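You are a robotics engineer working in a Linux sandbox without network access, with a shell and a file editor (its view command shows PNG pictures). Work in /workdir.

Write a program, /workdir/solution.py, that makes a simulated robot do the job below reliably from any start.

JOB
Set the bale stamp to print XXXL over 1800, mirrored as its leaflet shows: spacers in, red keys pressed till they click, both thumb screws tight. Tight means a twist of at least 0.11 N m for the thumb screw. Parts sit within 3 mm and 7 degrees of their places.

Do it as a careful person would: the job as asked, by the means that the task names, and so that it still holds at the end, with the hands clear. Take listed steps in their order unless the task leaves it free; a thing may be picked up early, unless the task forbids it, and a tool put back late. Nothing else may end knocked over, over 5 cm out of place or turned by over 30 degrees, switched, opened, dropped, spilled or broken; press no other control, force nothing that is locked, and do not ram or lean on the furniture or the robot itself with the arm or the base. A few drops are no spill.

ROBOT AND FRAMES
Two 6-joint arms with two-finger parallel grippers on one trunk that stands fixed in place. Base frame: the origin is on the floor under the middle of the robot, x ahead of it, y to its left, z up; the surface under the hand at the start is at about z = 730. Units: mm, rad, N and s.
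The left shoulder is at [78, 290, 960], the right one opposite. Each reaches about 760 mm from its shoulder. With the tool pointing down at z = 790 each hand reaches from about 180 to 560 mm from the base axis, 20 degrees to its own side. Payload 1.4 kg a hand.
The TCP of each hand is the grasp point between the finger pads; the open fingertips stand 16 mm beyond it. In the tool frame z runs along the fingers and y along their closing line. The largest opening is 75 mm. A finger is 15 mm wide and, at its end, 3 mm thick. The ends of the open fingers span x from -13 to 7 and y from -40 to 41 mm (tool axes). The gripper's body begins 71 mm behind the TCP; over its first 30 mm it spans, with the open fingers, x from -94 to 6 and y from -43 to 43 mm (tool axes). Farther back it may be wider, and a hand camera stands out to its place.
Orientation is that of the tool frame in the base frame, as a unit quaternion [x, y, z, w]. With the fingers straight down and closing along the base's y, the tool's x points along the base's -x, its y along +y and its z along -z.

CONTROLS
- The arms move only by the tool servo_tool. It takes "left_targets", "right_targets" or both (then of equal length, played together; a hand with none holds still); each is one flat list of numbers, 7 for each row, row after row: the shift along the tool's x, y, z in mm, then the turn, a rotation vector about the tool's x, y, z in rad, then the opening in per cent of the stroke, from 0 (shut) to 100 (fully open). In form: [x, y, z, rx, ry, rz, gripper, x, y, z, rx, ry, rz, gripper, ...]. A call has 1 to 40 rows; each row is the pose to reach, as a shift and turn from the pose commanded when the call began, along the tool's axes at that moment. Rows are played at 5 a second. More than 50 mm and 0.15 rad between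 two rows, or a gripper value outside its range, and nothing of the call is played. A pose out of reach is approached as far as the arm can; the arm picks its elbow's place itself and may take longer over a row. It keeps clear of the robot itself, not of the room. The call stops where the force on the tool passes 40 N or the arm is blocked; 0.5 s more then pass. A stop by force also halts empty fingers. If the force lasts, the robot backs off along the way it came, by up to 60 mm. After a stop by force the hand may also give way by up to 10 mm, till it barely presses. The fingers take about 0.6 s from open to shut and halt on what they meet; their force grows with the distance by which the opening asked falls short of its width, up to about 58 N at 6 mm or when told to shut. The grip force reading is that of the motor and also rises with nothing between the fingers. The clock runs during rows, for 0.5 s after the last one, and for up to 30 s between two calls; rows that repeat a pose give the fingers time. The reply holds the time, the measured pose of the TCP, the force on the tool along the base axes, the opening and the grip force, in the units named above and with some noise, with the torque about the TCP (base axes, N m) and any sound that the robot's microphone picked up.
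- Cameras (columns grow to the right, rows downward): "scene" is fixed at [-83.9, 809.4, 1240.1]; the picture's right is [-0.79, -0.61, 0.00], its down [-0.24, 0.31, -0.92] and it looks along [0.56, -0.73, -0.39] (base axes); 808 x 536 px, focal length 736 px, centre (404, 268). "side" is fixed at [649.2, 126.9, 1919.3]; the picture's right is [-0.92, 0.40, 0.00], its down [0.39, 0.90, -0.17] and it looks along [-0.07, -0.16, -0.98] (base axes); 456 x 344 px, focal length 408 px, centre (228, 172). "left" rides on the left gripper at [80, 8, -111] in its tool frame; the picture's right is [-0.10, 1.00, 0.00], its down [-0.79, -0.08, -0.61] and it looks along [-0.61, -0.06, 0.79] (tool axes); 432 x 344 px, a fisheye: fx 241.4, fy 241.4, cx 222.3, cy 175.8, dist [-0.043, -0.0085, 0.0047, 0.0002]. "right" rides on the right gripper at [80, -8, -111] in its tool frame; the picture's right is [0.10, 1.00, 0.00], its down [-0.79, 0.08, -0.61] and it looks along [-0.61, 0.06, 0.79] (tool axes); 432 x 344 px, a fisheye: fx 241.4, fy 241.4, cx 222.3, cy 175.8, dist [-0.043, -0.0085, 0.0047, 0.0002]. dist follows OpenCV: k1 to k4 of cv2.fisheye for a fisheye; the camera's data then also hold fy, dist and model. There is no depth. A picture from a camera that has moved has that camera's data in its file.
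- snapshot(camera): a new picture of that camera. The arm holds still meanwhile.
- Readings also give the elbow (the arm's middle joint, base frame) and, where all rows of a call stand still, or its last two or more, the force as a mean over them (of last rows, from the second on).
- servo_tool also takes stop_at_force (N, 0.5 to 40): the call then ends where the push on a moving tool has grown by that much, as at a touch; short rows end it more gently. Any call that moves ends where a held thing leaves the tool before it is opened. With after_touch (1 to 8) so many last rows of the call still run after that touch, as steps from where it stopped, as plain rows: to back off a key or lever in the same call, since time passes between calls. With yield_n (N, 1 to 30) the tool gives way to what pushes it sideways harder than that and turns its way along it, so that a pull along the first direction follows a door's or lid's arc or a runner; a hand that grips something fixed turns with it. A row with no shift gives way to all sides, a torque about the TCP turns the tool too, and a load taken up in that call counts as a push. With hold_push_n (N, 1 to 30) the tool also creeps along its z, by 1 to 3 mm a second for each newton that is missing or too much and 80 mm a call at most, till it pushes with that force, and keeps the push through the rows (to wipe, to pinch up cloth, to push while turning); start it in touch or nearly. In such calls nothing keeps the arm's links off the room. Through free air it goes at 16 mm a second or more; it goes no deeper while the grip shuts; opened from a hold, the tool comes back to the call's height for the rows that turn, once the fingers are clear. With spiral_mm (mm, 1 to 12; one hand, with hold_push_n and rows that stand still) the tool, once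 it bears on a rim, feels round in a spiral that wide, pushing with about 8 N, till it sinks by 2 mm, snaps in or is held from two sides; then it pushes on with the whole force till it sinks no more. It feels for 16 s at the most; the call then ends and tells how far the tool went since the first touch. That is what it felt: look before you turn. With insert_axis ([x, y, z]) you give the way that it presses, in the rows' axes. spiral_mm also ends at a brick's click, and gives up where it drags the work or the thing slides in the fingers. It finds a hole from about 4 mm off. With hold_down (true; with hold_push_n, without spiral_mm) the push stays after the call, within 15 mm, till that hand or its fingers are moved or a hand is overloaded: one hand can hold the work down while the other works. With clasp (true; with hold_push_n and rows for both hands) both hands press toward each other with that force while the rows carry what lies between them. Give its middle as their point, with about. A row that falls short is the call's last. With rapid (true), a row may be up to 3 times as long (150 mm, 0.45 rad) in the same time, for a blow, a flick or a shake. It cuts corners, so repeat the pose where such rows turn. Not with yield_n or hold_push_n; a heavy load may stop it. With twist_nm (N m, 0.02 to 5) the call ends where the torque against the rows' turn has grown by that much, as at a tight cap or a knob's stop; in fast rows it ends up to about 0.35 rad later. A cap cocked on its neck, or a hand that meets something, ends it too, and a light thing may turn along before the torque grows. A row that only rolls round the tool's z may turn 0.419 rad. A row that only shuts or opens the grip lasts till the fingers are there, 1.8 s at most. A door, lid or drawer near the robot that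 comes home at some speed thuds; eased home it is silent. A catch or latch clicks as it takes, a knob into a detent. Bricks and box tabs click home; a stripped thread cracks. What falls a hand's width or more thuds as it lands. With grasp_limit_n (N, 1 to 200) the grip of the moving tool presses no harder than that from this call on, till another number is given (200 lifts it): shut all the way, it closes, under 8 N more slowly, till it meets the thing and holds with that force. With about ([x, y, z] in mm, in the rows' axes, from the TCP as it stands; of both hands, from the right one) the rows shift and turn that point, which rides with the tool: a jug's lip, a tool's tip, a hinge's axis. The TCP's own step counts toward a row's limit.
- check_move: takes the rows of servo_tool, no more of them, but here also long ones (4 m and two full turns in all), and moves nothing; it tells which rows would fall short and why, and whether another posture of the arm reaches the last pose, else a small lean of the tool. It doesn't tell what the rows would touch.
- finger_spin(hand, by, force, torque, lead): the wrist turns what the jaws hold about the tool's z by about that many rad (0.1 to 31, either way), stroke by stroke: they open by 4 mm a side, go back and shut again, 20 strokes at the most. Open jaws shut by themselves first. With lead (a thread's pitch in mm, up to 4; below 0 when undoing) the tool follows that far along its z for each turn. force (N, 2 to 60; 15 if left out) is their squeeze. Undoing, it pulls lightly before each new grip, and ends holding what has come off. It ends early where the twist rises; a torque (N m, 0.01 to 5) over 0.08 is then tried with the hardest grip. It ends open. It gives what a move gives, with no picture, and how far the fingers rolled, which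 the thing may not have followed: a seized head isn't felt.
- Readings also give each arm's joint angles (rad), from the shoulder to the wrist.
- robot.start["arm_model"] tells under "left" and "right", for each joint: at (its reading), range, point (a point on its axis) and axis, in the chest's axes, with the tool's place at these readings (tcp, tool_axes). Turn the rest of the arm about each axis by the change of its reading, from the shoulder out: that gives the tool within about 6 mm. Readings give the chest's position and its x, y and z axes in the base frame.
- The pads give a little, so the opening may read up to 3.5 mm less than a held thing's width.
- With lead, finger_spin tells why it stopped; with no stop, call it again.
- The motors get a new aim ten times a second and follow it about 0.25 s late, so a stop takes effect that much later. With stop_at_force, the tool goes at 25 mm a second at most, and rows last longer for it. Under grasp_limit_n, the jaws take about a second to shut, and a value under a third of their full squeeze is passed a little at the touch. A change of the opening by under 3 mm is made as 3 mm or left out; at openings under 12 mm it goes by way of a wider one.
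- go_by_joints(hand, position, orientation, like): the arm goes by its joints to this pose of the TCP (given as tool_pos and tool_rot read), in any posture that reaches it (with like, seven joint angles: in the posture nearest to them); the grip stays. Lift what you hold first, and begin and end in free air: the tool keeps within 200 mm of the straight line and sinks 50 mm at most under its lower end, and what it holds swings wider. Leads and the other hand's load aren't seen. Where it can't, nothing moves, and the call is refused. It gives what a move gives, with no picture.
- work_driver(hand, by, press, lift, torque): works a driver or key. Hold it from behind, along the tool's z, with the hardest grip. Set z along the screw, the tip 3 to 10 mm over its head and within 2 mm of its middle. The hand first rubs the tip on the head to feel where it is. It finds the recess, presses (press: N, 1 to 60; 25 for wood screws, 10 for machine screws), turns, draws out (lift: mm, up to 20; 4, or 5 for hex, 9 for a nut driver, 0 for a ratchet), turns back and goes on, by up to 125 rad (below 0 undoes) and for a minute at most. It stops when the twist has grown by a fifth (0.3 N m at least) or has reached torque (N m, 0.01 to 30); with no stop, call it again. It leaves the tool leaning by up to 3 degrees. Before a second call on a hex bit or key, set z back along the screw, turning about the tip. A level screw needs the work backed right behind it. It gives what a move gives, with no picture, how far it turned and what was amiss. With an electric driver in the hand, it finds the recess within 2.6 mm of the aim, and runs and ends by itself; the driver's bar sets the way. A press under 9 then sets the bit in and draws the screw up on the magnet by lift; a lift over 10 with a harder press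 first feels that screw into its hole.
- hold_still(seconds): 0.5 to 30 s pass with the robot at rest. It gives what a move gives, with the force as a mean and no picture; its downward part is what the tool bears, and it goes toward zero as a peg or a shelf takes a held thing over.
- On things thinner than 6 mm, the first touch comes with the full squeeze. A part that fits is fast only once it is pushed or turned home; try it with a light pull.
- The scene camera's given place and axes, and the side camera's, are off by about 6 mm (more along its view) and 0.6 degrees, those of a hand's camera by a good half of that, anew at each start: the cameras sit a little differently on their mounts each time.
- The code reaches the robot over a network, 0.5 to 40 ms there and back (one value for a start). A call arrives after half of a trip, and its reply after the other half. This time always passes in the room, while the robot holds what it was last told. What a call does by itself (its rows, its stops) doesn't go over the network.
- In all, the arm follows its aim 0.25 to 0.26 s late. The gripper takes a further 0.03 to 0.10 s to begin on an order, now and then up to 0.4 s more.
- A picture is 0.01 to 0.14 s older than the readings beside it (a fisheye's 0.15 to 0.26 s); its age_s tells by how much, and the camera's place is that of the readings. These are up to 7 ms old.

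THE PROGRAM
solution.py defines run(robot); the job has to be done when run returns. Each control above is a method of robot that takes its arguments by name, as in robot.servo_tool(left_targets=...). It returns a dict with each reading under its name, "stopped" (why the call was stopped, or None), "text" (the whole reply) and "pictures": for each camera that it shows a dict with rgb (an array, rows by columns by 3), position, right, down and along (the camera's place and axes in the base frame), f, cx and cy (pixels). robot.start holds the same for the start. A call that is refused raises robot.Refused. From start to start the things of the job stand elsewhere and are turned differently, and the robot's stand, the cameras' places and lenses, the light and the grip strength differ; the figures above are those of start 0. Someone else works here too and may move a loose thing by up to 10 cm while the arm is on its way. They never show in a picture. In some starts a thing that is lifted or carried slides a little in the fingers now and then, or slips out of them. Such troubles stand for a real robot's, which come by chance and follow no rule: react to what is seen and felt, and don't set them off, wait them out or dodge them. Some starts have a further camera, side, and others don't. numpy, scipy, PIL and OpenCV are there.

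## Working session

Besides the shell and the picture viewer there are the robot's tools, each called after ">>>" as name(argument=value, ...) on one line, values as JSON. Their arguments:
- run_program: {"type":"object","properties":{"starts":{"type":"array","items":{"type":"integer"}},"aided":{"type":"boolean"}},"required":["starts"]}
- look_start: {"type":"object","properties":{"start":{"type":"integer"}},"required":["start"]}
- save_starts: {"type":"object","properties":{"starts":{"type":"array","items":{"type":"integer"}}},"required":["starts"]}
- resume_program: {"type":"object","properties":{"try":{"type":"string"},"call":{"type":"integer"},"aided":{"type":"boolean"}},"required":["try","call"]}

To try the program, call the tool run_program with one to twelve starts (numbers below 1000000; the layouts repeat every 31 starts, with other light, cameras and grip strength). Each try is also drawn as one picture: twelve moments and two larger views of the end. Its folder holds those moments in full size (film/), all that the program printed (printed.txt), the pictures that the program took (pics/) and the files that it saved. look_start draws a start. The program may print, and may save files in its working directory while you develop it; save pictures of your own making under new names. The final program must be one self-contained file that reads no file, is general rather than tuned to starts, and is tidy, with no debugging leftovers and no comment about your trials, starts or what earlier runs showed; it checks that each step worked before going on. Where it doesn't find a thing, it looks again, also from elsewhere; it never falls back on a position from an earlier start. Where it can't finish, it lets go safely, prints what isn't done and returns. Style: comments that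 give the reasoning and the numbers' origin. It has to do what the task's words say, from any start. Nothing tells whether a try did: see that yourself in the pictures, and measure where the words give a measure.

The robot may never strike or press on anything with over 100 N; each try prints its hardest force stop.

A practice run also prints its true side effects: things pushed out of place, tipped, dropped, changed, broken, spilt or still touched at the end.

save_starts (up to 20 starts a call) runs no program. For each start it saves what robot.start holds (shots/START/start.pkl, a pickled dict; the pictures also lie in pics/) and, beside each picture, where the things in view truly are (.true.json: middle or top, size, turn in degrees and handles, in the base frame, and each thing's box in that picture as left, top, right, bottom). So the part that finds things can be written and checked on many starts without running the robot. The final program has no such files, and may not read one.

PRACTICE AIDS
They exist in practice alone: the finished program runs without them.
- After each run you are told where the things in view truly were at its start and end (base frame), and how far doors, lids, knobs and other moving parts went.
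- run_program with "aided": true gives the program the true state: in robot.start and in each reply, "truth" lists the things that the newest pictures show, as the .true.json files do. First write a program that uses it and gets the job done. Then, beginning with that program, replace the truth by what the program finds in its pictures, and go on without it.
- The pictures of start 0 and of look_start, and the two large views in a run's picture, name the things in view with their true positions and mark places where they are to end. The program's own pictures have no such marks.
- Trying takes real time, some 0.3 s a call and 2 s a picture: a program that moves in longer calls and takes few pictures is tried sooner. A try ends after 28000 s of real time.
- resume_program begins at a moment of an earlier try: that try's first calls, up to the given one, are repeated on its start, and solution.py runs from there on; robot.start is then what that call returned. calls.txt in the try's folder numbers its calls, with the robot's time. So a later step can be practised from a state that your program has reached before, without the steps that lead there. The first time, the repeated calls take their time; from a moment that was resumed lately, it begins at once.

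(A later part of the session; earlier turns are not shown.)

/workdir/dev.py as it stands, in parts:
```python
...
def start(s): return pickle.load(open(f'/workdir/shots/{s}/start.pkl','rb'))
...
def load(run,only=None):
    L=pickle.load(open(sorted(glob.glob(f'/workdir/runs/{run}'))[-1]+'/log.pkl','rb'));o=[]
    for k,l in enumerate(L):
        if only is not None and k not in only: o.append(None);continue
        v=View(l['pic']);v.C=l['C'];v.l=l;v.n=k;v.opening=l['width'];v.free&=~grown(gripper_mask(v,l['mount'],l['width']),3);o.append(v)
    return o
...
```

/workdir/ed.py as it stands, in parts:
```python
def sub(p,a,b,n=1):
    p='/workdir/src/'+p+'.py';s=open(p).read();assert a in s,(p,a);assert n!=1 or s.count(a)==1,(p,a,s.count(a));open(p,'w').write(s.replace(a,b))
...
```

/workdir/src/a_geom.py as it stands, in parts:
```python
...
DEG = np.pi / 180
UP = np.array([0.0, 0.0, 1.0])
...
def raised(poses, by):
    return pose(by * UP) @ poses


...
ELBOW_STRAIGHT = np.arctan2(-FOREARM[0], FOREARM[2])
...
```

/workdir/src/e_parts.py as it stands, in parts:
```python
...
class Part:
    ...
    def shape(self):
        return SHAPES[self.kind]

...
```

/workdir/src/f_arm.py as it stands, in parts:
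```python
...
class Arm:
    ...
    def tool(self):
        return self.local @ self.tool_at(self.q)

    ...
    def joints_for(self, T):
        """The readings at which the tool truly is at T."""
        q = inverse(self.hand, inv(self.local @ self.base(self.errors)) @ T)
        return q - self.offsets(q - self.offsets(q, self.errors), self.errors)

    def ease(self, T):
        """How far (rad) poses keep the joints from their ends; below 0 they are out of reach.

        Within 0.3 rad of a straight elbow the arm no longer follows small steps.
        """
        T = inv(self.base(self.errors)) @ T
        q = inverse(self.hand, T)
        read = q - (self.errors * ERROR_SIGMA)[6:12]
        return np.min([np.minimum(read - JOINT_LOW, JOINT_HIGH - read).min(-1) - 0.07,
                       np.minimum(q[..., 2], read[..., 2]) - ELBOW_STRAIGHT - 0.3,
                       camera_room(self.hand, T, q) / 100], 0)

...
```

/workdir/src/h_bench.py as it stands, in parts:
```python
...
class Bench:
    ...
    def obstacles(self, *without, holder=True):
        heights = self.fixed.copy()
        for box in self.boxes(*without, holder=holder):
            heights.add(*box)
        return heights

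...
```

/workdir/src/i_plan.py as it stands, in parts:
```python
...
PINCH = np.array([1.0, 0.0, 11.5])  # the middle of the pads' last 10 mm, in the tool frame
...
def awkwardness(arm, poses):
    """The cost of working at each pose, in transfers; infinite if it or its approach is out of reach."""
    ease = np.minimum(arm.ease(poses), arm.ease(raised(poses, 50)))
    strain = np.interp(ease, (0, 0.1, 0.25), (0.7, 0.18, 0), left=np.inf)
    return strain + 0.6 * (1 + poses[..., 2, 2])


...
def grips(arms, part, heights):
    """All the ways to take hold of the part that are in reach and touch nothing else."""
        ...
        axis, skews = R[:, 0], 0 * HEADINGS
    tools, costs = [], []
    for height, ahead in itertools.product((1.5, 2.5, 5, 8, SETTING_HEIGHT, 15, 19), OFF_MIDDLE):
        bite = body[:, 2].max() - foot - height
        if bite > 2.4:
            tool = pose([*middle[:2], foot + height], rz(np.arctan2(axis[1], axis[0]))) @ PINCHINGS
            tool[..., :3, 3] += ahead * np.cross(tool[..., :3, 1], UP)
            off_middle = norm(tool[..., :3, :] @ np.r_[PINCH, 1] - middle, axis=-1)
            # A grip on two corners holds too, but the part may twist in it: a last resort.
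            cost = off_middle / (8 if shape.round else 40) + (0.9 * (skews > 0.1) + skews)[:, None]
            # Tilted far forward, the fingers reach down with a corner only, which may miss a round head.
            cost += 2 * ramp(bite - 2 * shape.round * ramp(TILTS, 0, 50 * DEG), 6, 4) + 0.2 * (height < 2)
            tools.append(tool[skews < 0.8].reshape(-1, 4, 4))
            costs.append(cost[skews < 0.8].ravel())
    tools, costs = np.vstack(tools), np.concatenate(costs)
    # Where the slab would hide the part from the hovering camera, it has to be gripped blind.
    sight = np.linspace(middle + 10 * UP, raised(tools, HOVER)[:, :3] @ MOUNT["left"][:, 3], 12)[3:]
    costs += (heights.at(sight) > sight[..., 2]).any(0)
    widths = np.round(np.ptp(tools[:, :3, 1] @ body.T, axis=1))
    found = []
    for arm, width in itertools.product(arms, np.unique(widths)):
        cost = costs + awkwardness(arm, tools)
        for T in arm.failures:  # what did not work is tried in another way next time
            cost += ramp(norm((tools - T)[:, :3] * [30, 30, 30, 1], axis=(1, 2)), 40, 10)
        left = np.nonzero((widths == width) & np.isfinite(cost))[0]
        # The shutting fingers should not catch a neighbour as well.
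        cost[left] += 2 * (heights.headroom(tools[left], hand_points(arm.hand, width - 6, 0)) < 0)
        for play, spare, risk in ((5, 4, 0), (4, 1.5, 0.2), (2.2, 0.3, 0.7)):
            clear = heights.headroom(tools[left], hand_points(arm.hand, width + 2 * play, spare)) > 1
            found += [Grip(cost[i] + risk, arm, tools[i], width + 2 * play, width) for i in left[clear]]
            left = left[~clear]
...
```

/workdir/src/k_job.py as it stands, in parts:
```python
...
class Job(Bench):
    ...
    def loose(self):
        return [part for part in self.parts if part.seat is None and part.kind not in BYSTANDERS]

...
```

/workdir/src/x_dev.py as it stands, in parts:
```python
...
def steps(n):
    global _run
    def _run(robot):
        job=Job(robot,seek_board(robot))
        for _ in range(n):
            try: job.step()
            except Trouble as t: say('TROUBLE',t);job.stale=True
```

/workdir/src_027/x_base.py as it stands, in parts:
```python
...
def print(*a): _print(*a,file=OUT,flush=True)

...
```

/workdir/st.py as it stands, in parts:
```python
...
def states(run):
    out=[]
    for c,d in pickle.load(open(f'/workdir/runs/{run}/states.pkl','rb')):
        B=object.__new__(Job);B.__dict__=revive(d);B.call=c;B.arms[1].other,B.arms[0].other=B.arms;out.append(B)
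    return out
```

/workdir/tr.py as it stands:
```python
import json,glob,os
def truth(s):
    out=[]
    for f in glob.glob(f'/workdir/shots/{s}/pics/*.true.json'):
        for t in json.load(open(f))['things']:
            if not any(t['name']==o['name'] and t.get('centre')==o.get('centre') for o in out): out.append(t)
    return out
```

```bash
cd /workdir && sed -n 135,229p src/f_arm.py && sed -n 1,135p src/h_bench.py && grep -n "ease(" src/[a-k]_*.py
```

```text
            say("REFUSED", traceback.format_exc()[-200:])  # DEV
            return  # it is tried again before the next move
        self.aim, self.exact = aim, True

    def play(self, joints, opening=None, **options):
        """Plays rows of joint readings, with rows put in where a step is too long."""
        if opening is not None:
            self.opening = min(opening, STROKE)
        aims, last = [], inverse(self.hand, self.aim)
        for q in joints:
            step = gap(forward(self.hand, last), forward(self.hand, q))
            count = int(max(norm(step[:3]) / ROW_MM, norm(step[3:]) / ROW_RAD)) + 1
            aims += [forward(self.hand, p) for p in np.linspace(last, q, count + 1)[1:]]
            last = q
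        while aims:
            rows, start = [], inv(self.aim)
            # A call ends before its turn nears pi, where a rotation vector flips.
            while aims and len(rows) < 40 and not (rows and norm(rows[-1][3:6]) > 2.8):
                self.aim = aims.pop(0)
                rows.append(np.r_[gap(np.eye(4), start @ self.aim), 100 * self.opening / STROKE])
            self.read(self.robot.servo_tool(
                **{f"{self.hand}_targets": np.ravel(rows).tolist()}, **options))
            if self.reply["stopped"]:
                aims = []
                for arm in (self, self.other):  # a stop sets both commands to the measured poses
                    arm.read(self.reply)
                    arm.aim, arm.exact = forward(arm.hand, arm.q), False
            elif np.abs(inverse(self.hand, self.aim) - self.q).max() > 0.4:
                aims = []  # the arm has been left behind, and more rows would only wind it up
                say("left behind", self.reply["text"][-300:])  # DEV
                self.synchronise()
        if self.part and (self.width < 8 or "left the tool" in str(self.reply["stopped"])):
            self.part = None
            raise Trouble("a part slipped out of the fingers")
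        return not self.reply["stopped"]

    def line(self, A, B, step=25.0):
        """Joint readings along the straight way from pose A (left out) to pose B."""
        way = gap(A, B)
        count = int(max(norm(way[:3]) / step, norm(way[3:]) / 0.12)) + 1
        return [self.joints_for(nudged(A, way * k / count)) for k in range(1, count + 1)]

    def swing(self, A, B):
        """Joint readings from A to B, easing in and out, never lower than the straight line,
        and far enough out for the camera to pass the upper arm."""
        first, last = self.joints_for(A), self.joints_for(B)
        count = int(max(norm(gap(A, B)[:3]) / 30, np.abs(last - first).max() / 0.13)) + 1
        joints = []
        for share in np.arange(1, count + 1) / count:
            share -= 0.08 * np.sin(2 * np.pi * share)
            q = first + (last - first) * share
            here = self.local @ self.tool_at(q)
            dip = np.interp(share, (0, 1), (A[2, 3], B[2, 3])) - here[2, 3]
            crowding = max(-camera_room(self.hand, forward(self.hand, q), q), 0)
            outward = unit((here[:3, 3] - self.root[:3, 3]) * [1, 1, 0])
            here = shifted(here, max(dip, 0) * UP + 1.5 * crowding * outward)
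            joints.append(self.joints_for(here) if crowding or self.ease(here) > 0 else q)
        return joints

    def move(self, T, step=25.0, **options):
        """Goes straight to T, to within the 2 or 3 mm that friction leaves."""
        joints = self.line(self.tool, T, step)
        return self.play(joints + joints[-1:], **options)

    def land(self, T, height=12.0, way=None, free=True, **options):
        """Comes down on T from that height, to about a millimetre, after the rows of way.

        A landing in free air also teaches the lag. Returns by how much the tool is off."""
        top, low = shifted(T, height * UP), shifted(T, min(height, 12) * UP)
        wagged = pose(top[:3, 3], (self.local @ self.tool_at(self.joints_for(top) + WAG))[:3, :3])
        joints = (self.line(self.tool, top) if way is None else way)[:-1]
        joints += [self.joints_for(nudged(wagged, gap(wagged, top) * k)) for k in (0, 0, 0.5, 1)]
        joints += self.line(top, low, 8) if height > 12 else []
        joints += [self.joints_for(shifted(T, h * UP)) for h in (9, 6, 4, 2, 0, 0) if h < height]
        self.goal, self.lead = joints[-1], -self.lag
        if self.play([q + self.lead for q in joints], **options) and free:
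            self.lag += 0.15 * np.clip(self.q - joints[-1], -0.015, 0.015)
        return self.tool[:3, 3] - T[:3, 3]

    def glide(self, poses, **options):
        """Goes on from a landing through closely spaced poses, aiming off for the friction."""
        joints = []
        for q in map(self.joints_for, poses):
            self.goal, self.lead = q, np.clip(self.lead + 2 * (q - self.goal), -FRICTION, FRICTION)
            joints.append(q + self.lead)
        return self.play(joints + joints[-1:], **options)

    def relax(self):
        """Aims the joints at where they are, or the hand would spring on as the fingers open."""
        self.play([self.q] * 2)

    def grip(self, opening, rows=3, **options):
        return self.play([inverse(self.hand, self.aim)] * rows, opening, **options)


# ======================================================================================
# Looking and getting about
# ======================================================================================

HEADINGS = np.arange(24) * 15 * DEG
TRAVEL_Z = 75.0  # a carried part then passes 10 mm over a screw that stands in the holder
# What there is to find: ten types (two are spares) and the screws' two wooden stands, and two
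# each of spacers, keys and screws.
STOCK = {"wood": 12, "slate": 2, "red": 2, "brass": 2}
BYSTANDERS = ("7", "M", "stand")  # no part of the job; they stay where they are
CONVINCING = 0.45  # true parts rate 0.5 to 0.75; pieces of other things rate less
GLIMPSED = 0.38  # the same for a single view, in which the fingers may hide some edges
BEYOND_DOUBT = 0.6  # a find that rates less gets a closer look
HOLDER_FOUND = 0.32  # a true fit matches over 0.37 of the holder's edges, a false one under 0.26


class Bench:
    """The robot's two arms and all that they have seen."""

    def __init__(self, robot, board):
        self.robot, self.board = robot, board
        self.arms = [Arm(robot, hand, board) for hand in SIDE]
        self.arms[1].other, self.arms[0].other = self.arms
        self.holder, self.parts, self.working = None, [], None
        self.fixed = HeightMap().add(*BOARD_BOX)
        self.pictures = 0
        self.tours = 0
        self.stale = True  # whether things may lie otherwise than self.parts says
        self.suspects = []  # places where a part was not as it had seemed

    # ---- What is in the way ----

    def lying(self, *without):
        return [part for part in self.parts
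                if part not in without and all(part is not arm.part for arm in self.arms)]

    def slabs(self):
        return [(arm.base(arm.errors) @ SLAB[arm.hand][0], SLAB[arm.hand][1]) for arm in self.arms]

    def boxes(self, *without, holder=True):
        """Boxes around all that can hide a part or be in a hand's way."""
        boxes = [BOARD_BOX, *self.slabs()] + [part.box for part in self.lying(*without)]
        return boxes + (holder_boxes(self.holder) if holder and self.holder is not None else [])

    def obstacles(self, *without, holder=True):
        heights = self.fixed.copy()
        for box in self.boxes(*without, holder=holder):
            heights.add(*box)
        return heights

    def bare_heights(self):
        return functools.reduce(lambda heights, box: heights.add(*box), self.boxes(), HeightMap())

    # ---- Getting about ----

    def way(self, arm, T):
        """Joint readings for a way up, across and down to T, as low as is clear of things."""
        if not arm.exact:
            if arm.tool[2, 3] < TRAVEL_Z - 10:
                arm.move(raised(arm.tool, TRAVEL_Z - arm.tool[2, 3]))
            arm.synchronise()
        start, points, heights = arm.tool, hand_points(arm.hand, arm.opening, 6), self.obstacles()
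        if arm.part:
            points = np.vstack([points, apply(arm.held, CORNERS * (arm.part.shape.size + 6))])
        for level in TRAVEL_Z + np.array([0, 35, 70, 105]):
            A, B = (raised(P, max(level - P[2, 3], 0)) for P in (start, T))
            across = arm.swing(A, B)
            if heights.headroom(np.array([arm.tool_at(q) for q in across]), points).min() > 0:
                break
        return arm.line(start, A, 15) + across + (arm.line(B, T) if B[2, 3] > T[2, 3] else [])

    def park(self, arm):
        """Takes the hand up and out to its own side."""
        arm.local = np.eye(4)
        arm.play(self.way(arm, inv(self.board) @ tool_pose([340, -380 * SIDE[arm.hand], 900], 0)))

    def go(self, arm, T, **options):
        """Takes the tool to a pose in free air, with the other arm out of its way."""
        if self.working is not arm:
            self.park(arm.other)
            self.working = arm
        arm.local = np.eye(4)
        for attempt in range(3):
            if attempt == 2:
                self.park(arm)  # from there the way is another one
            if norm(arm.land(T, way=self.way(arm, raised(T, 12)), **options)) < 8 and arm.exact:
                return
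        raise Trouble(f"the {arm.hand} hand did not get to its place")

    # ---- Looking ----

    def locate(self, view, holder_mm):
        """Finds where the view was taken from and where it shows the holder."""
        view.C, spread = view.arm.expected_camera(view.q)
        holder = fit_camera(view, spread, self.holder, holder_mm, self.boxes(holder=False))
        view.arm.learn(view)
        if view.holder_share > HOLDER_FOUND:
            self.put_holder(holder)
        if holder is not None:
            # The holder's metal has the hue of slate; against it, only darkness tells.
            metal = np.any([view.outline(apply(T, CORNERS * size)) for T, size in holder_boxes(self.holder)], 0)
            view.materials["slate"] = np.minimum(view.materials["slate"],
                                                 1 - grown(metal, 2) * ramp(view.grey, 100, 135))

    def put_holder(self, holder):
        for part in self.parts:
            if part.seat is not None:
                part.T = holder @ inv(self.holder) @ part.T
        self.holder = holder

    def look(self, arm, holder_mm=2.0):
        """A located view from the arm's camera. Notes if a loose part is gone from its place."""
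        view = View(self.robot.snapshot(camera=arm.hand)["pictures"][arm.hand])
        view.arm, view.q, view.opening, view.number = arm, arm.q, arm.width, self.pictures
        self.pictures += 1
        view.free &= ~grown(gripper_mask(view, arm.mount(), arm.width), 2 if arm.sightings else 9)
        beside_fingers = view.free
        if arm.part:
            view.free = view.free & ~grown(view.outline(apply(arm.held, arm.part.shape.corners), arm.mount()), 4)
        self.locate(view, holder_mm)
        for part in self.lying():
            inside = apply(part.T, part.shape.corners[:24] * 0.6)
            if (part.seat is None and norm(view.C[:3, 3] - part.place) < 350
                    and view.sees(inside, self.boxes(part)).all()):
                own, bare, glare = (sample(image, view.project(inside)).mean() for image in (
                    view.materials[part.shape.material], view.materials["bare"], view.glare))
                self.stale |= own < 0.2 and bare - glare > 0.6
                if own < 0.2 and bare - glare > 0.6: say("gone?", part.kind, part.place, own, bare)  # DEV
        view.free = beside_fingers
        return view

    def look_from(self, arm, T):
        """A view from the pose T, or from as near to it as the arm gets."""
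        with contextlib.suppress(Trouble):
            self.go(arm, T, opening=STROKE)
src/f_arm.py:101:    def ease(self, T):
src/f_arm.py:191:            joints.append(self.joints_for(here) if crowding or self.ease(here) > 0 else q)
src/h_bench.py:152:            usable = (np.minimum(arm.ease(poses), arm.ease(raised(poses, 20))) > 0) & (poses[..., 2, 3] > 55)
src/i_plan.py:32:    ease = np.minimum(arm.ease(poses), arm.ease(raised(poses, 50)))
src/j_drag.py:30:        stroke = np.max([longest_run(np.minimum(arm.ease(tools), arm.ease(raised(tools, 40))) > 0.2)[1]
src/k_job.py:184:            self.release(arm)  # it would not stand in its hole, so it is gripped anew
src/k_job.py:236:        self.release(arm)
src/k_job.py:238:    def release(self, arm):
src/k_job.py:386:        runs = [longest_run((arm.ease(tools) > 0.03) & (arm.ease(raised(tools, 30)) > 0)
src/k_job.py:400:            if turned and min(arm.ease(at(start)), arm.ease(at(start - sweep))) < -0.05:
```

```bash
cd /workdir && ls runs | tail -45 | tr '\n' ' '; for r in runs/*start15 runs/*start46; do echo $r; grep -h "transfer key" $r/out.txt 2>/dev/null | cut -c1-200; done
```

```text
022_start16 022_start17 022_start21 022_start28 022_start30 022_start7 022_start9 023_start17 024_start17 025_start31 025_start35 025_start37 025_start38 025_start40 025_start42 025_start47 025_start48 025_start52 025_start54 026_start32 026_start34 026_start36 026_start39 026_start41 026_start44 026_start45 026_start50 026_start55 026_start57 026_start58 026_start60 027_start36 027_start37 027_start46 027_start47 027_start48 027_start49 027_start53 027_start56 027_start59 027_start66 027_start75 027_start83 028_start83 029_start46 runs/013_start15
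runs/027_start46
transfer key [131.61 -69.9   11.  ] [0. 0. 1.] left 1.30 False tilt 25 [-140.  -50.   11.] [-0. -0.  1.]
transfer key [-140.34  -50.25   11.  ] [ 0. -0.  1.] left 0.29 True tilt -12 [ 10.39 -36.48  19.  ] [0. 0. 1.]
runs/029_start46
transfer key [ 35.75 182.59  -3.  ] [-0.33  0.94 -0.  ] left 7.44 False tilt 54 [-105.    -25.      8.02] [-0.96  0.26 -0.06]
```

```bash
cd /workdir && ls shots/15 shots/15/pics 2>/dev/null; python - <<'E'
import json,glob
for s in (15,):
    for f in glob.glob(f'shots/{s}/**/*.true.json',recursive=True):
        d=json.load(open(f))
        items=d if isinstance(d,list) else d.get('things',d)
        for it in (items if isinstance(items,list) else items.items()):
            t=json.dumps(it)
            if 'key' in t or 'board' in t: print(f[-25:],t[:260])
E
cat st.py; cat plansim.py | head -60; cat runs/029_start46/out.txt | cut -c1-220 | head -40
```

```text
shots/15:
pics
start.pkl

shots/15/pics:
000_left.json
000_left.png
000_left.true.json
000_right.json
000_right.png
000_right.true.json
000_scene.json
000_scene.png
000_scene.true.json
000_side.json
000_side.png
000_side.true.json
5/pics/000_side.true.json {"name": "locking key", "centre": [717.0, 14.0, 737.0], "size": [14.0, 22.0, 22.0], "yaw": -104.0, "tilt": 90, "foot_top_z": [730.0, 744.0], "box": [136, 191, 148, 203]}
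5/pics/000_side.true.json {"name": "locking key", "centre": [465.0, -82.0, 751.0], "size": [14.0, 22.0, 22.0], "yaw": 103.0, "tilt": 0, "foot_top_z": [740.0, 761.0], "box": [219, 145, 228, 155]}
/pics/000_scene.true.json {"name": "locking key", "centre": [717.0, 14.0, 737.0], "size": [14.0, 22.0, 22.0], "yaw": -104.0, "tilt": 90, "foot_top_z": [730.0, 744.0], "box": [260, 274, 276, 288]}
/pics/000_scene.true.json {"name": "locking key", "centre": [465.0, -82.0, 751.0], "size": [14.0, 22.0, 22.0], "yaw": 103.0, "tilt": 0, "foot_top_z": [740.0, 761.0], "box": [428, 267, 443, 283]}
/pics/000_right.true.json {"name": "locking key", "centre": [717.0, 14.0, 737.0], "size": [14.0, 22.0, 22.0], "yaw": -104.0, "tilt": 90, "foot_top_z": [730.0, 744.0], "box": [365, 251, 374, 260]}
/pics/000_right.true.json {"name": "locking key", "centre": [465.0, -82.0, 751.0], "size": [14.0, 22.0, 22.0], "yaw": 103.0, "tilt": 0, "foot_top_z": [740.0, 761.0], "box": [382, 184, 393, 199]}
5/pics/000_left.true.json {"name": "locking key", "centre": [717.0, 14.0, 737.0], "size": [14.0, 22.0, 22.0], "yaw": -104.0, "tilt": 90, "foot_top_z": [730.0, 744.0], "box": [173, 242, 185, 252]}
5/pics/000_left.true.json {"name": "locking key", "centre": [465.0, -82.0, 751.0], "size": [14.0, 22.0, 22.0], "yaw": 103.0, "tilt": 0, "foot_top_z": [740.0, 761.0], "box": [98, 176, 111, 192]}
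from dev import *
def revive(o,robot=None):
    if isinstance(o,tuple) and len(o)==3 and isinstance(o[0],str) and o[0]=='@':
        x=object.__new__(globals()[o[1]]);x.__dict__=revive(o[2],robot);return x
    if isinstance(o,dict): return {k:robot if k=='robot' else revive(v,robot) for k,v in o.items()}
    if isinstance(o,list): return [revive(v,robot) for v in o]
    return o
def states(run):
    out=[]
    for c,d in pickle.load(open(f'/workdir/runs/{run}/states.pkl','rb')):
        B=object.__new__(Job);B.__dict__=revive(d);B.call=c;B.arms[1].other,B.arms[0].other=B.arms;out.append(B)
    return out
from dev import *
import tr
class R: pass
def world(s):
    W=BOARDS[s%31];r=R();r.start=start(s);arms=[Arm(r,h,W) for h in SIDE];parts=[];rng=np.random.default_rng(s)
    for t in tr.truth(s):
        k=SH.get(t['name'])
        if k is None or k in '7M': continue
        p=apply(inv(W),t['centre']);yaw=t['yaw']*DEG-yaw_of(W);Rm=rz(yaw)
        if t['tilt']>170: Rm=Rm@rx(np.pi)
        elif t['tilt']>20:
            out=p[:2]-np.clip(p[:2],-BOARD_HALF,BOARD_HALF);a=np.arctan2(out[1],out[0]);a+=wrapped(yaw-a,np.pi/2)
            flat=k!='screw' and abs(2*(p[2]+10)-SHAPES[k].size[0])<abs(2*(p[2]+10)-22)
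            Rm=rz(a)@ry(t['tilt']*DEG)@rz(np.pi*rng.integers(2)+(0 if flat else np.pi/2))
        parts.append(Part(k,resting(SHAPES[k],Rm,p,0 if p[2]>6 else -10),1))
    for k,p,y in(('7',(-126,-115),.5),('M',(-64,-50),.1),('stand',(245,100),0),('stand',(245,20),0)): parts.append(Part(k,resting(SHAPES[k],rz(y),p,0),1))
    fixed=clutter([],[]).add(pose([382,-22,17]),(30,30,55)).add(pose([378,-100,5]),(28,45,40)).add(pose([440,140,20]),(180,200,60)).add(inv(W)@SLAB["left"][0],SLAB["left"][1]).add(inv(W)@SLAB["right"][0],SLAB["right"][1])
    return arms,parts,fixed
def settle(p,t):
    if t.final: return t.goal
    R=t.goal[:3,:3];a=R[:,np.abs(R[2]).argmax()];a=a*np.sign(a[2]);c=np.cross(a,UP)
    return resting(p.shape,from_rotvec(unit(c)*np.arcsin(norm(c)))@R,t.goal[:3,3],0)
def sim(s):
    arms,parts,fixed=world(s);H=pose([0,60,0]);log=[];fx=parts[-4:];loose=parts[:-4]
    def hm(H,*wo):
        h=fixed.copy()
        for b in (holder_boxes(H) if H is not None else [])+[p.box for p in parts if p not in wo]: h.add(*b)
        return h
    way,block=plan_drag(arms,H,fx,loose);g=drag_grip(arms,way,hm(None,*block));H0=H;H=way[-1]
    log.append(f'H{gap(H0,H)[:2].round()}{yaw_of(H)/DEG:.0f} n{len(way)} g{g.cost:.1f}')
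    slots=[]
    for r,row in enumerate(ROWS):
        x=55
        for i,k in enumerate(row):
            w=SHAPES[k].size;slots.append(({'spacer':1,'key':2}.get(k,0),Slot(k,H@pose([x-w[0]/2,ROW_Y[r],8+w[2]/2]))));x-=w[0]
    slots=[q for _,q in sorted(slots,key=lambda a:a[0])]+[Slot('screw',H@pose([x,0,SCREW_ENTERED])) for x in BOSS_X]
    keep=HeightMap()
    for T in way:
        for b in holder_boxes(T)[:2]: keep.add(*b)
    def tag(p,t): return f"{t.grip.arm.hand[0]}{np.degrees(np.arcsin(t.grip.tool[2,0]))*-1:.0f}"+('!' if t.grip.cost>.9 else '')
    for p in block:
        t=plan_transfer(arms,p,[q for q in slots if q.kind==p.kind][0],hm(H0,p),keep)
        if t is None: log.append('NOCLEAR'+p.kind);continue
        p.T=settle(p,t);log.append('clear'+p.kind[0])
    n=0
    for q in slots:
        seq=''
        for it in range(7):
            c=[(plan_transfer(arms,p,q,hm(H,p)),p) for p in loose if p.kind==q.kind];c=[a for a in c if a[0]]
            if not c: seq+=' FAIL';break
            t,p=min(c,key=lambda a:a[0].cost);seq+=tag(p,t);p.T=settle(p,t);n+=1
            if t.final: loose.remove(p);break
        else: seq+=' LOOP'
        log.append(q.kind[:2]+':'+seq)
    print(s,n,' '.join(log),flush=True)
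if __name__=='__main__':
    t0=time.time()
    for s in sys.argv[1:]: sim(int(s))
    print(time.time()-t0)
step at call 294
    land l look_from h12 off [-0.8  0.2 -3. ] lag [ -1   9 -13  16   8   4] [2.4, -1.7, 0.4] [0.35 0.81 1.   1.1  1.59 0.39]
  look 74 l tour [-1.11 -0.68 -0.99] 0.90 0.71 [ 50.71 -74.48 -13.71] 
    land l look_from h12 off [-0.7 -1.4 -3.5] lag [ 0  4 -3 13  6  7] [-1.1, 0.8, -0.7] [0.48 1.09 0.69 0.91 2.09 0.93]
  look 75 l tour [-0.6  -2.12 -2.47] 0.87 0.00 [ 50.71 -74.48 -13.71] 
    land l look_from h12 off [ 0.6 -0.3 -4.4] lag [  2  15 -18  20  11   8] [3.7, -0.3, 0.2] [-0.05  1.    0.73  0.95  1.4  -0.24]
  look 76 l tour [-0.16 -0.82 -1.2 ] 0.89 0.44 [ 49.65 -74.21 -13.54] 
  look 77 l tour [-0.74 -1.15 -1.45] 0.87 0.00 [ 49.65 -74.21 -13.54] 
  look 78 l tour [ 0.75  0.32 -0.41] 0.85 0.71 [ 50.51 -74.97 -13.66] 
  look 79 l tour [-1.31  0.24 -0.13] 0.90 0.65 [ 50.72 -74.97 -13.75] 
    land r look_from h12 off [ 0.3 -0.3 -3.3] lag [ 0  6 -3  8  7  9] [1.5, 1.5, 0.2] [0.59 0.73 1.22 0.85 1.76 0.51]
  look 80 r tour [-0.14 -0.83 -0.59] 0.84 0.53 [ 50.61 -74.51 -13.69] 
  look 81 r tour [-0.18 -0.77 -1.23] 0.86 0.38 [ 50.94 -74.8  -13.59] 
  look 82 r tour [-0.3  -0.48  0.25] 0.90 0.70 [ 52.08 -74.35 -13.82] 
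    land r look_from h12 off [-0.5  1.1 -2.8] lag [  1  15 -20  16   9   8] [2.7, 1.5, -0.3] [0.23 0.9  0.86 1.3  1.71 0.96]
  look 83 r tour [ 0.27 -0.46 -0.21] 0.84 0.09 [ 52.08 -74.35 -13.82] 
  look 84 r tour [-0.07  0.04  0.33] 0.88 0.66 [ 51.67 -73.71 -14.13] 
  look 85 r tour [ 0.55  0.49 -0.02] 0.85 0.58 [ 50.41 -74.83 -13.76] 
  look 86 l visit [-0.01 -1.62 -0.53] 0.86 0.50 [ 51.12 -74.44 -13.47] STALE
survey M(-64,-50)0.70 7(-126,-115)0.66 stand(245,101)0.72 stand(245,21)0.73 screw(-175,-100)0.53 screw(256,-24)0.63 key^(36,183)0.71 seated [0, 1, 2, 3, 4, 5, 6, 7, 8, 9, 10]
step at call 322
transfer key [ 35.75 182.59  -3.  ] [-0.33  0.94 -0.  ] left 7.44 False tilt 54 [-105.    -25.      8.02] [-0.96  0.26 -0.06]
  look 87 l take [-0.5  -1.91  0.38] 0.81 0.00 [ 51.12 -74.44 -13.47] 
refit [-0.2  -0.41  0.   -0.    0.   -0.09] 0.69
    land l close_on h28 off [0.6 0.6 3.4] lag [  1   1 -16  22   9  11] [-3.5, 2.0, 1.1] [0.42 1.44 0.6  0.12 1.64 0.13]
  shut l 891.0 at [ 32.4  169.65  18.45] F [-1.7, 0.0, 0.7] M [0.03, -0.02, 0.05] w 0.0
TROUBLE the key could not be gripped as it was seen
step at call 326
  look 88 l tour [-0.74  0.21 -0.46] 0.90 0.72 [ 50.7  -74.54 -13.78] 
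  look 89 l tour [-0.12  0.49  0.75] 0.86 0.84 [ 50.2  -74.06 -13.57] 
  look 90 l tour [-0.85  0.14 -0.07] 0.84 0.00 [ 50.2  -74.06 -13.57] 
  look 91 l tour [ 0.86  0.08 -0.46] 0.88 0.56 [ 50.26 -74.55 -13.5 ] 
  look 92 l tour [-0.53 -0.39 -0.8 ] 0.88 0.72 [ 50.27 -74.56 -13.54] 
  look 93 l tour [-0.39  0.45 -0.47] 0.92 0.72 [ 51.07 -74.89 -13.65] 
  look 94 r tour [-0.45 -0.38  0.18] 0.85 0.51 [ 50.45 -74.78 -13.71] 
  look 95 r tour [ 1.01 -0.1  -0.04] 0.88 0.70 [ 50.96 -74.44 -13.72] 
  look 96 r tour [0.4  0.08 0.58] 0.77 0.00 [ 50.96 -74.44 -13.72] 
  look 97 r tour [ 0.3  -0.26  0.16] 0.89 0.67 [ 51.81 -75.81 -13.34] 
  look 98 r tour [0.15 0.13 0.34] 0.86 0.70 [ 50.94 -74.71 -13.69] 
  look 99 r tour [-0.61 -0.26 -0.05] 0.89 0.64 [ 50.92 -74.54 -13.86] 
```

>>> save_starts(starts=[46,77,108,139])

```text
shots/46: start.pkl, pics/000_scene.true.json, pics/000_right.true.json, pics/000_left.true.json, pics/000_side.true.json
shots/77: start.pkl, pics/000_scene.true.json, pics/000_right.true.json, pics/000_left.true.json, pics/000_side.true.json
shots/108: start.pkl, pics/000_scene.true.json, pics/000_right.true.json, pics/000_left.true.json, pics/000_side.true.json
shots/139: start.pkl, pics/000_scene.true.json, pics/000_right.true.json, pics/000_left.true.json, pics/000_side.true.json
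```

```bash
cd /workdir && python - <<'E'
import json,glob,pickle
for s in (15,46,77,108,139):
    f=f'shots/{s}/pics/000_scene.true.json'
    d=json.load(open(f))
    items=d if isinstance(d,list) else d.get('things',d)
    st=pickle.load(open(f'shots/{s}/start.pkl','rb'))
    print(s,st['chest position'],[ (it['centre'],it['yaw'],it['tilt']) for it in items if 'key' in it['name']])
E
sed -n 135,193p src/a_geom.py; sed -n 1,60p src/f_arm.py; sed -n 50,82p src/c_hand.py
```

```text
15 [0.1, -0.0, 960.0] [([717.0, 14.0, 737.0], -104.0, 90), ([465.0, -82.0, 751.0], 103.0, 0)]
46 [-0.1, 0.0, 960.1] [([717.0, 14.0, 737.0], -104.0, 90), ([465.0, -82.0, 751.0], 103.0, 0)]
77 [0.1, -0.0, 959.9] [([717.0, 14.0, 737.0], -104.0, 90), ([465.0, -82.0, 751.0], 103.0, 0)]
108 [-0.1, 0.1, 960.1] [([717.0, 14.0, 737.0], -104.0, 90), ([465.0, -82.0, 751.0], 103.0, 0)]
139 [0.1, -0.0, 960.1] [([717.0, 14.0, 737.0], -104.0, 90), ([465.0, -82.0, 751.0], 103.0, 0)]
        x = x - np.linalg.solve(information + np.eye(len(x)), weighted @ r + x)
    return x, information


# ======================================================================================
# Arm kinematics. The lengths and ranges are those of robot.start["arm_model"], which has
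# a dummy third joint; the six real joints have a closed-form inverse.
# ======================================================================================

SIDE = {"left": -1, "right": 1}
ARM_ROOT = {"left": np.array([60.0, 300.0, 960.0]), "right": np.array([60.0, -300.0, 960.0])}
SHOULDER_OUT, UPPER_ARM, WRIST_LINK = 20.0, 264.0, 74.0
FOREARM = np.array([-60.0, 0.0, 245.0])
WRIST_TO_TCP = np.array([44.0, 0.0, 166.3])
JOINT_LOW = np.array([-2.583, -1.536, 0.035, -1.536, 0.035, -2.059])
JOINT_HIGH = np.array([3.019, 2.059, 3.054, 1.536, 3.107, 2.059])
ELBOW_STRAIGHT = np.arctan2(-FOREARM[0], FOREARM[2])


def forward(hand, q):
    """The TCP's pose in the base frame."""
    s = SIDE[hand]
    R = rz(s * q[0])
    p = ARM_ROOT[hand] + R[:, 0] * SHOULDER_OUT
    R = R @ ry(q[1])
    p = p + R[:, 2] * UPPER_ARM
    R = R @ ry(q[2])
    p = p + R @ FOREARM
    R = R @ ry(q[3])
    p = p + R[:, 2] * WRIST_LINK
    R = R @ rx(s * (q[4] - np.pi / 2)) @ rz(s * q[5])
    return pose(p + R @ WRIST_TO_TCP, R)


def inverse(hand, T):
    """Joint angles (elbow up, limits unchecked) for poses (..., 4, 4) in the base frame.

    Beyond the arm's length the elbow comes out straight.
    """
    s, R = SIDE[hand], T[..., :3, :3]
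    x, y, z = np.moveaxis(T[..., :3, 3] - R @ WRIST_TO_TCP - ARM_ROOT[hand], -1, 0)
    swing = np.arctan2(y, x)
    # The tool's axes as seen from the plane that the arm bends in.
    cos, sin = np.cos(swing)[..., None], np.sin(swing)[..., None]
    outward, across = cos * R[..., 0, :] + sin * R[..., 1, :], cos * R[..., 1, :] - sin * R[..., 0, :]
    pitch = np.arctan2(outward[..., 2], R[..., 2, 2]) % (2 * np.pi)
    lean = -np.arcsin(np.clip(across[..., 2], -1, 1))
    roll = np.arctan2(across[..., 0], across[..., 1])
    out = np.hypot(x, y) - SHOULDER_OUT - WRIST_LINK * np.sin(pitch)
    up = z - WRIST_LINK * np.cos(pitch)
    fore = norm(FOREARM)
    cosine = np.clip((out**2 + up**2 - UPPER_ARM**2 - fore**2) / (2 * UPPER_ARM * fore), -1, 1)
    bend = np.arccos(cosine)
    shoulder = np.arctan2(out, up) - np.arctan2(fore * np.sin(bend), UPPER_ARM + fore * cosine)
    elbow = bend + ELBOW_STRAIGHT
    return np.stack([s * swing, shoulder, elbow, pitch - shoulder - elbow,
                     np.pi / 2 + s * lean, s * roll], -1)


# ======================================================================================
# An arm, calibrated by its own camera. All poses here are true poses in the board's frame.
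# ======================================================================================

class Trouble(Exception):
    """A step that did not work out; the caller may look again and retry."""


def tool_pose(position, heading, tilt=0.0):
    """A pose with a level closing line. heading is the way that the camera looks, and tilt
    swings the fingertips from straight down toward it."""
    return pose(position, rz(heading) @ ry(np.pi - tilt))


# What may be wrong with the readings: where the arm's root is (6), the joints' zeros (6),
# how much three joints sag under the arm's weight (3) and the camera's mount (6).
ERROR_SIGMA = np.r_[20, 20, 4, 0.008, 0.02, 0.03, [0.05] * 6, 0.008, 0.006, 0.005, MOUNT_SIGMA]
SAG = np.array([0.007, 0.017, 0.008])  # rad at full leverage, the mean of several calibrations
POSE_SCATTER = np.diag([0.5, 0.5, 0.5, 0.002, 0.002, 0.002]) ** 2  # what that model leaves over

# Friction leaves each joint up to 0.01 rad short of its aim, on the side that it came from.
# So a landing first wags the wrist by more than that and then comes in slowly; the shortfall
# is then nearly the same each time (LANDING_LAG, +-0.7 mm at the tool) and is aimed off for.
WAG = np.array([0.0, 0.0, 0.0, 0.025, 0.025, 0.025])
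LANDING_LAG = np.array([0.0, -0.005, -0.001, 0.009, 0.007, 0.008])
FRICTION = np.array([0.001, 0.005, 0.003, 0.009, 0.007, 0.008])  # each joint's lag in slow motion
ROW_MM, ROW_RAD = 40.0, 0.135  # a little under what servo_tool takes between two rows


class Arm:
    def __init__(self, robot, hand, board):
        self.robot, self.hand, self.other = robot, hand, None
        self.root = inv(board) @ pose(ARM_ROOT[hand])
        self.errors, self.doubt = np.zeros(21), np.eye(21)  # in units of ERROR_SIGMA
        self.sightings, self.fingers = {}, (np.zeros(6), np.zeros((6, 6)))
        self.local = np.eye(4)  # what the last view showed beyond the model, good near that pose
        self.lag = LANDING_LAG.copy()
        self.sounds = ""
        self.failures = []  # the tool's poses in grips that did not hold
        self.read(robot.start)
        self.aim, self.exact = forward(hand, self.q), False  # the commanded pose in the base frame
        self.goal, self.lead = self.q, np.zeros(6)  # the readings wanted, and the aim beyond them
        self.opening = STROKE
        self.part, self.held = None, None  # what is in the fingers, and its pose in the tool frame

    # ---- The model of the readings' errors ----

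    def base(self, errors):
        own = nudged(np.eye(4), errors[:6] * ERROR_SIGMA[:6])
        return self.root @ own @ pose(-ARM_ROOT[self.hand])

    @staticmethod
    def offsets(q, errors):
        e = errors * ERROR_SIGMA
        shoulder, pitch, lean = (SAG + e[12:15]) * [np.sin(q[1]), np.sin(q[1:4].sum()), np.cos(q[4])]
        return e[6:12] + [0, shoulder, 0, pitch, lean, 0]

    def tool_at(self, q, errors=None):
        errors = self.errors if errors is None else errors
        return self.base(errors) @ forward(self.hand, q + self.offsets(q, errors))
    # The profile's own errors are the same in every view, so all count as half of one.
    return x, np.linalg.cholesky(information / (2 * len(views)) + 1e-6 * np.eye(6)).T


def hand_points(hand, opening, spare):
    """Points all over the hand, for keeping it off things: spare mm clear of the fingertips
    and more farther up, where an error of angle adds to that."""
    points = []
    for z in (TIP_Z, 12, 6, 0, -8, -16, -25, -34, -42, -48, -55, -66):
        back, outer = (np.interp(-z, -FINGER[:, 0], FINGER[:, k]) for k in (1, 2))
        clear = spare + 0.02 * (TIP_Z - z)
        xs = np.linspace(back - clear, 6.8 + clear, 2 + int(-back / 14))
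        ys = np.linspace(0, outer + clear, 2 + int(outer / 14))
        points += [(x, side * (opening / 2 + y), z) for x in xs for y in ys for side in (-1, 1)]
    body = [level_points(np.linspace(-98, 10, count), np.linspace(-45, 45, 7), z).reshape(-1, 3)
            for z, count in ((-66, 7), (-85, 2), (-105, 2))]
    camera = MOUNT[hand][:3, 3]
    boom = np.linspace((-10, 0, -98), camera + 12 * UP, 8)
    housing = [apply(MOUNT[hand], np.array(c) * 14) for c in itertools.product((-1, 0, 1), repeat=3)]
    motors = [circle((-WRIST_TO_TCP[0], 0, z), r, 8) for z, r in ((-120, 40), (-166, 70))]
    return np.vstack([points, *body, boom, housing, *motors])


def camera_room(hand, T, q):
    """How many mm the camera may still come nearer to the upper arm, for poses in the base frame
    and their joint angles. The robot refuses to bring it within about 75 mm of that link's axis."""
    swing, lean = SIDE[hand] * q[..., :1], q[..., 1:2]
    outward = np.cos(swing) * [1, 0, 0] + np.sin(swing) * [0, 1, 0]
    link = np.sin(lean) * outward + np.cos(lean) * UP
    way = T[..., :3, :] @ MOUNT[hand][:, 3] - ARM_ROOT[hand] - SHOULDER_OUT * outward
    return norm(np.cross(way, link), axis=-1) - 85
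```

```bash
cd /workdir && cat src/j_drag.py; cat ed.py; grep -n "awkwardness(" src/[a-k]_*.py
```

```text
# ======================================================================================
# Where the holder has to lie. Blocks are set with the hand turned along the rows, and the
# screws are turned with it upright, and both shorten the reach. So a holder that lies far
# off is first drawn nearer, as a person would do.
# ======================================================================================

# The leaflet's rows from the handle's end on, which is the order in which they print.
ROWS = (("X", "X", "X", "L", "spacer", "key"), ("1", "8", "0", "0", "spacer", "key"))
SCREW_ENTERED, SCREW_HOME = 25.7, 20.0  # height of its middle at the thread's start and end
HEAD_GRIP = 6.5 + PINCH[2] - 0.4  # the upright TCP's height over a screw's middle


def longest_run(usable):
    """The first index and the length of the longest run of True in a cyclic array."""
    runs = np.array([np.cumprod(np.roll(usable, -k, -1), -1).sum(-1) for k in range(usable.shape[-1])])
    return runs.argmax(0), runs.max(0)


def holder_costs(arms, holders):
    """How awkward the whole job is with the holder at each of the poses (n, 4, 4)."""
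    cost = 0.0
    for x, y in itertools.product((-48, 0, 45), ROW_Y):
        tools = holders[:, None, None] @ pose([x, y, WALL_TOP + 1.5]) @ PINCHINGS[::12, 3:6]
        each = np.array([awkwardness(arm, tools) for arm in arms])
        cost += np.clip(each.min((0, 2)), 0.1, 2).mean(1) + 3 * np.isinf(each).all((0, 2, 3))
        cost += np.minimum(each.min((2, 3)), 0.6).mean(0)  # if both arms reach, less is passed over
    for x in BOSS_X:
        tools = holders[:, None] @ pose([x, 0, WALL_TOP + 5]) @ PINCHINGS[:, 3]
        # At the arm's full length, an ease of 0.2 rad is only 10 mm of reach.
        stroke = np.max([longest_run(np.minimum(arm.ease(tools), arm.ease(raised(tools, 40))) > 0.2)[1]
                         for arm in arms], 0)
        cost += 0.4 * ramp(stroke, 12, 7) + 8 * ramp(stroke, 8, 4)
    return cost


def plan_drag(arms, holder, fixed, movable):
    """The holder's poses along the best way to where the job is easiest; it has to keep off
    the fixed parts, and each movable one on the way costs a transfer."""
    xs, ys, yaws = np.arange(-60, 131, 10), np.arange(-170, 21, 10), np.arange(-25, 26, 5) * DEG
    steps = np.stack(np.meshgrid(xs, ys, yaws, indexing="ij"), -1)
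    poses = np.array([slid(holder, step) for step in steps.reshape(-1, 3)])

    def room(part):
        corners = inv(poses) @ np.c_[apply(part.T, part.shape.corners) * [1, 1, 0] + 4 * UP,
                                     np.ones(len(part.shape.corners))].T
        return np.min([box_distance(np.swapaxes(corners[:, :3], 1, 2), *box).min(1)
                       for box in (PLATE_BOX, HANDLE_BOX)], 0)

    toll = 0.1 + sum(0.15 * ramp(room(part), 14, 6) + 50 * (room(part) < 5) for part in fixed)
    plate = np.swapaxes(poses[:, :3] @ np.c_[CORNERS * PLATE_BOX[1], np.ones(8)].T, 1, 2)
    toll = toll + 50 * ~on_board(plate, 5).all(1)
    touched = np.array([room(part) < 10 for part in movable], bool).reshape(len(movable), len(poses))
    index = np.arange(len(poses)).reshape(steps.shape[:3])
    edges = []
    for move in itertools.product((-1, 0, 1), repeat=3):
        a, b = (index[tuple(slice(max(k * m, 0), min(k * m, 0) or None) for m in move)].ravel()
                for k in (-1, 1))
        edges.append((toll[b] * norm(move) + 0.4 * (touched[:, b] & ~touched[:, a]).sum(0), a, b))
    weight, a, b = np.concatenate(edges, 1)
    start = norm(steps, axis=-1).argmin()
    length, before = csgraph.dijkstra(csr_matrix((weight, (a.astype(int), b.astype(int)))),
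                                      indices=start, return_predecessors=True)
    way = [np.argmin(length + holder_costs(arms, poses) + 0.5 * (index.ravel() != start))]
    while way[-1] != start:
        way.append(before[way[-1]])
    return poses[way[::-1]], [part for part, hit in zip(movable, touched) if hit[way[:-1]].any()]


def drag_grip(arms, way, heights):
    """The best grip, over the near channel's frame, for taking the holder along that way."""
    best, width = Grip(np.inf, None, None, 0, 0), 2 * FRAME_HALF[1]
    own = HeightMap()
    for box in HOLDER_BOXES:
        own.add(*box)
    for arm, x, heading, tilt in itertools.product(arms, range(-40, 41, 20), (0, np.pi), (0, 12, 25, 38, 48)):
        tool = pinching(np.array([x, ROW_Y[1], PLATE_TOP + 2.5]), heading, tilt * DEG)
        points = hand_points(arm.hand, width + 7, 0.5)
        if own.headroom(tool, points) > 1 and heights.headroom(way @ tool, points).min() > 1:
            cost = awkwardness(arm, way @ tool).max() + abs(x - 15) / 400
            best = min(best, Grip(cost, arm, tool, width + 7, width), key=lambda grip: grip.cost)
    return best


def sub(p,a,b,n=1):
    p='/workdir/src/'+p+'.py';s=open(p).read();assert a in s,(p,a);assert n!=1 or s.count(a)==1,(p,a,s.count(a));open(p,'w').write(s.replace(a,b))
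def between(p,a,b,new):
    """replaces from the start of a up to (not including) b"""
    p='/workdir/src/'+p+'.py';s=open(p).read();i=s.index(a);j=s.index(b,i+1) if b else len(s);open(p,'w').write(s[:i]+new+s[j:])
src/i_plan.py:30:def awkwardness(arm, poses):
src/i_plan.py:75:        cost = costs + awkwardness(arm, tools)
src/i_plan.py:100:    cost, own = awkwardness(arm, tools), inv(slot.T) @ tools
src/i_plan.py:123:    costs = np.array([awkwardness(arm, tools) for arm in arms])
src/j_drag.py:24:        each = np.array([awkwardness(arm, tools) for arm in arms])
src/j_drag.py:79:            cost = awkwardness(arm, way @ tool).max() + abs(x - 15) / 400
```

```bash
cd /workdir && cp -r src src_029 && python - <<'E'
from ed import *
sub('f_arm','''    def ease(self, T):
        """How far (rad) poses keep the joints from their ends; below 0 they are out of reach.

        Within 0.3 rad of a straight elbow the arm no longer follows small steps.
        """''','''    def ease(self, T, bend=0.3):
        """How far (rad) poses keep the joints from their ends; below 0 they are out of reach.

        The elbow keeps a bend, as within 0.3 rad of straight the arm follows small steps poorly.
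        """''')
sub('f_arm','- ELBOW_STRAIGHT - 0.3,','- ELBOW_STRAIGHT - bend,')
sub('i_plan','''def awkwardness(arm, poses):''','''def awkwardness(arm, poses, **limits):''')
sub('i_plan','''    ease = np.minimum(arm.ease(poses), arm.ease(raised(poses, 50)))''','''    ease = np.minimum(arm.ease(poses, **limits), arm.ease(raised(poses, 50), **limits))''')
sub('i_plan','''            # A grip on two corners holds too, but the part may twist in it: a last resort.
            cost = off_middle / (8 if shape.round else 40) + (0.9 * (skews > 0.1) + skews)[:, None]
''','''            # A grip on two corners is a last resort: the part may twist in it, and it shoots
            # out if one of them is off the pads.
            cornered = (skews > 0.1) * (0.9 + abs(ahead) / 3) + skews
            cost = off_middle / (8 if shape.round else 40) + cornered[:, None]
''')
sub('i_plan','''    found = []
    for arm, width in itertools.product(arms, np.unique(widths)):
        cost = costs + awkwardness(arm, tools)
''','''    # Another last resort: a nearly straight elbow adds 4 mm to the reach.
    strain = {arm: np.minimum(awkwardness(arm, tools), 1 + awkwardness(arm, tools, bend=0.15)) for arm in arms}
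    found = []
    for arm, width in itertools.product(arms, np.unique(widths)):
        cost = costs + strain[arm]
''')
E
./mk.sh src/x_dev.py; cat > t52.py <<'E'
from st import *
S=states('029_start46')
for B in S[:4]:
    ks=[p for p in B.loose() if p.kind=='key']
    if not ks: continue
    p=ks[0]
    print('call',B.call,p.place)
    g=sorted(grips(B.arms,p,B.obstacles(p)),key=lambda g:g.cost)
    for x in g[:12]:
        own=x.tool[:3,:]@np.r_[PINCH,1]-p.place
        fw=np.cross(x.tool[:3,1],UP)
        print(x.arm.hand,'%.2f'%x.cost,'w',x.width,'tilt %.0f'%(-np.arcsin(x.tool[2,0])/DEG),'ahead %.1f up %.1f'%(own@fw,own[2]),'head %.0f'%(np.arctan2(fw[1],fw[0])/DEG),'ease %.3f'%x.arm.ease(x.tool),x.arm.joints_for(x.tool).round(2))
E
python t52.py
```

```text
call 322 [ 35.75 182.59  -3.  ]
left 5.11 w 31.0 tilt 54 ahead 0.0 up 12.3 head 64 ease 0.011 [0.39 1.48 0.53 0.13 1.47 0.01]
left 5.58 w 30.0 tilt 54 ahead 0.0 up 12.3 head 79 ease -0.116 [0.44 1.55 0.38 0.23 1.73 0.2 ]
left 5.77 w 31.0 tilt 54 ahead -3.0 up 12.3 head 64 ease 0.079 [0.39 1.44 0.6  0.1  1.47 0.01]
left 6.14 w 30.0 tilt 54 ahead -3.0 up 12.3 head 79 ease -0.019 [0.44 1.49 0.49 0.17 1.73 0.2 ]
left 6.68 w 30.0 tilt 54 ahead -6.0 up 12.3 head 79 ease 0.052 [0.44 1.45 0.57 0.13 1.73 0.2 ]
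left 6.87 w 31.0 tilt 54 ahead 3.5 up 12.3 head 64 ease -0.094 [0.39 1.54 0.41 0.19 1.48 0.01]
left 7.12 w 31.0 tilt 54 ahead -6.0 up 12.3 head 64 ease 0.136 [0.39 1.41 0.66 0.07 1.47 0.01]
left 7.92 w 30.0 tilt 54 ahead -6.0 up 12.3 head 49 ease -0.042 [ 0.33  1.5   0.47  0.2   1.22 -0.18]
call 354 [ 38.06 188.08  -3.  ]
left 7.61 w 31.0 tilt 54 ahead -3.0 up 12.3 head 64 ease -0.108 [0.38 1.54 0.4  0.2  1.46 0.  ]
left 8.50 w 31.0 tilt 54 ahead -6.0 up 12.3 head 64 ease -0.012 [0.38 1.48 0.51 0.14 1.46 0.  ]
```

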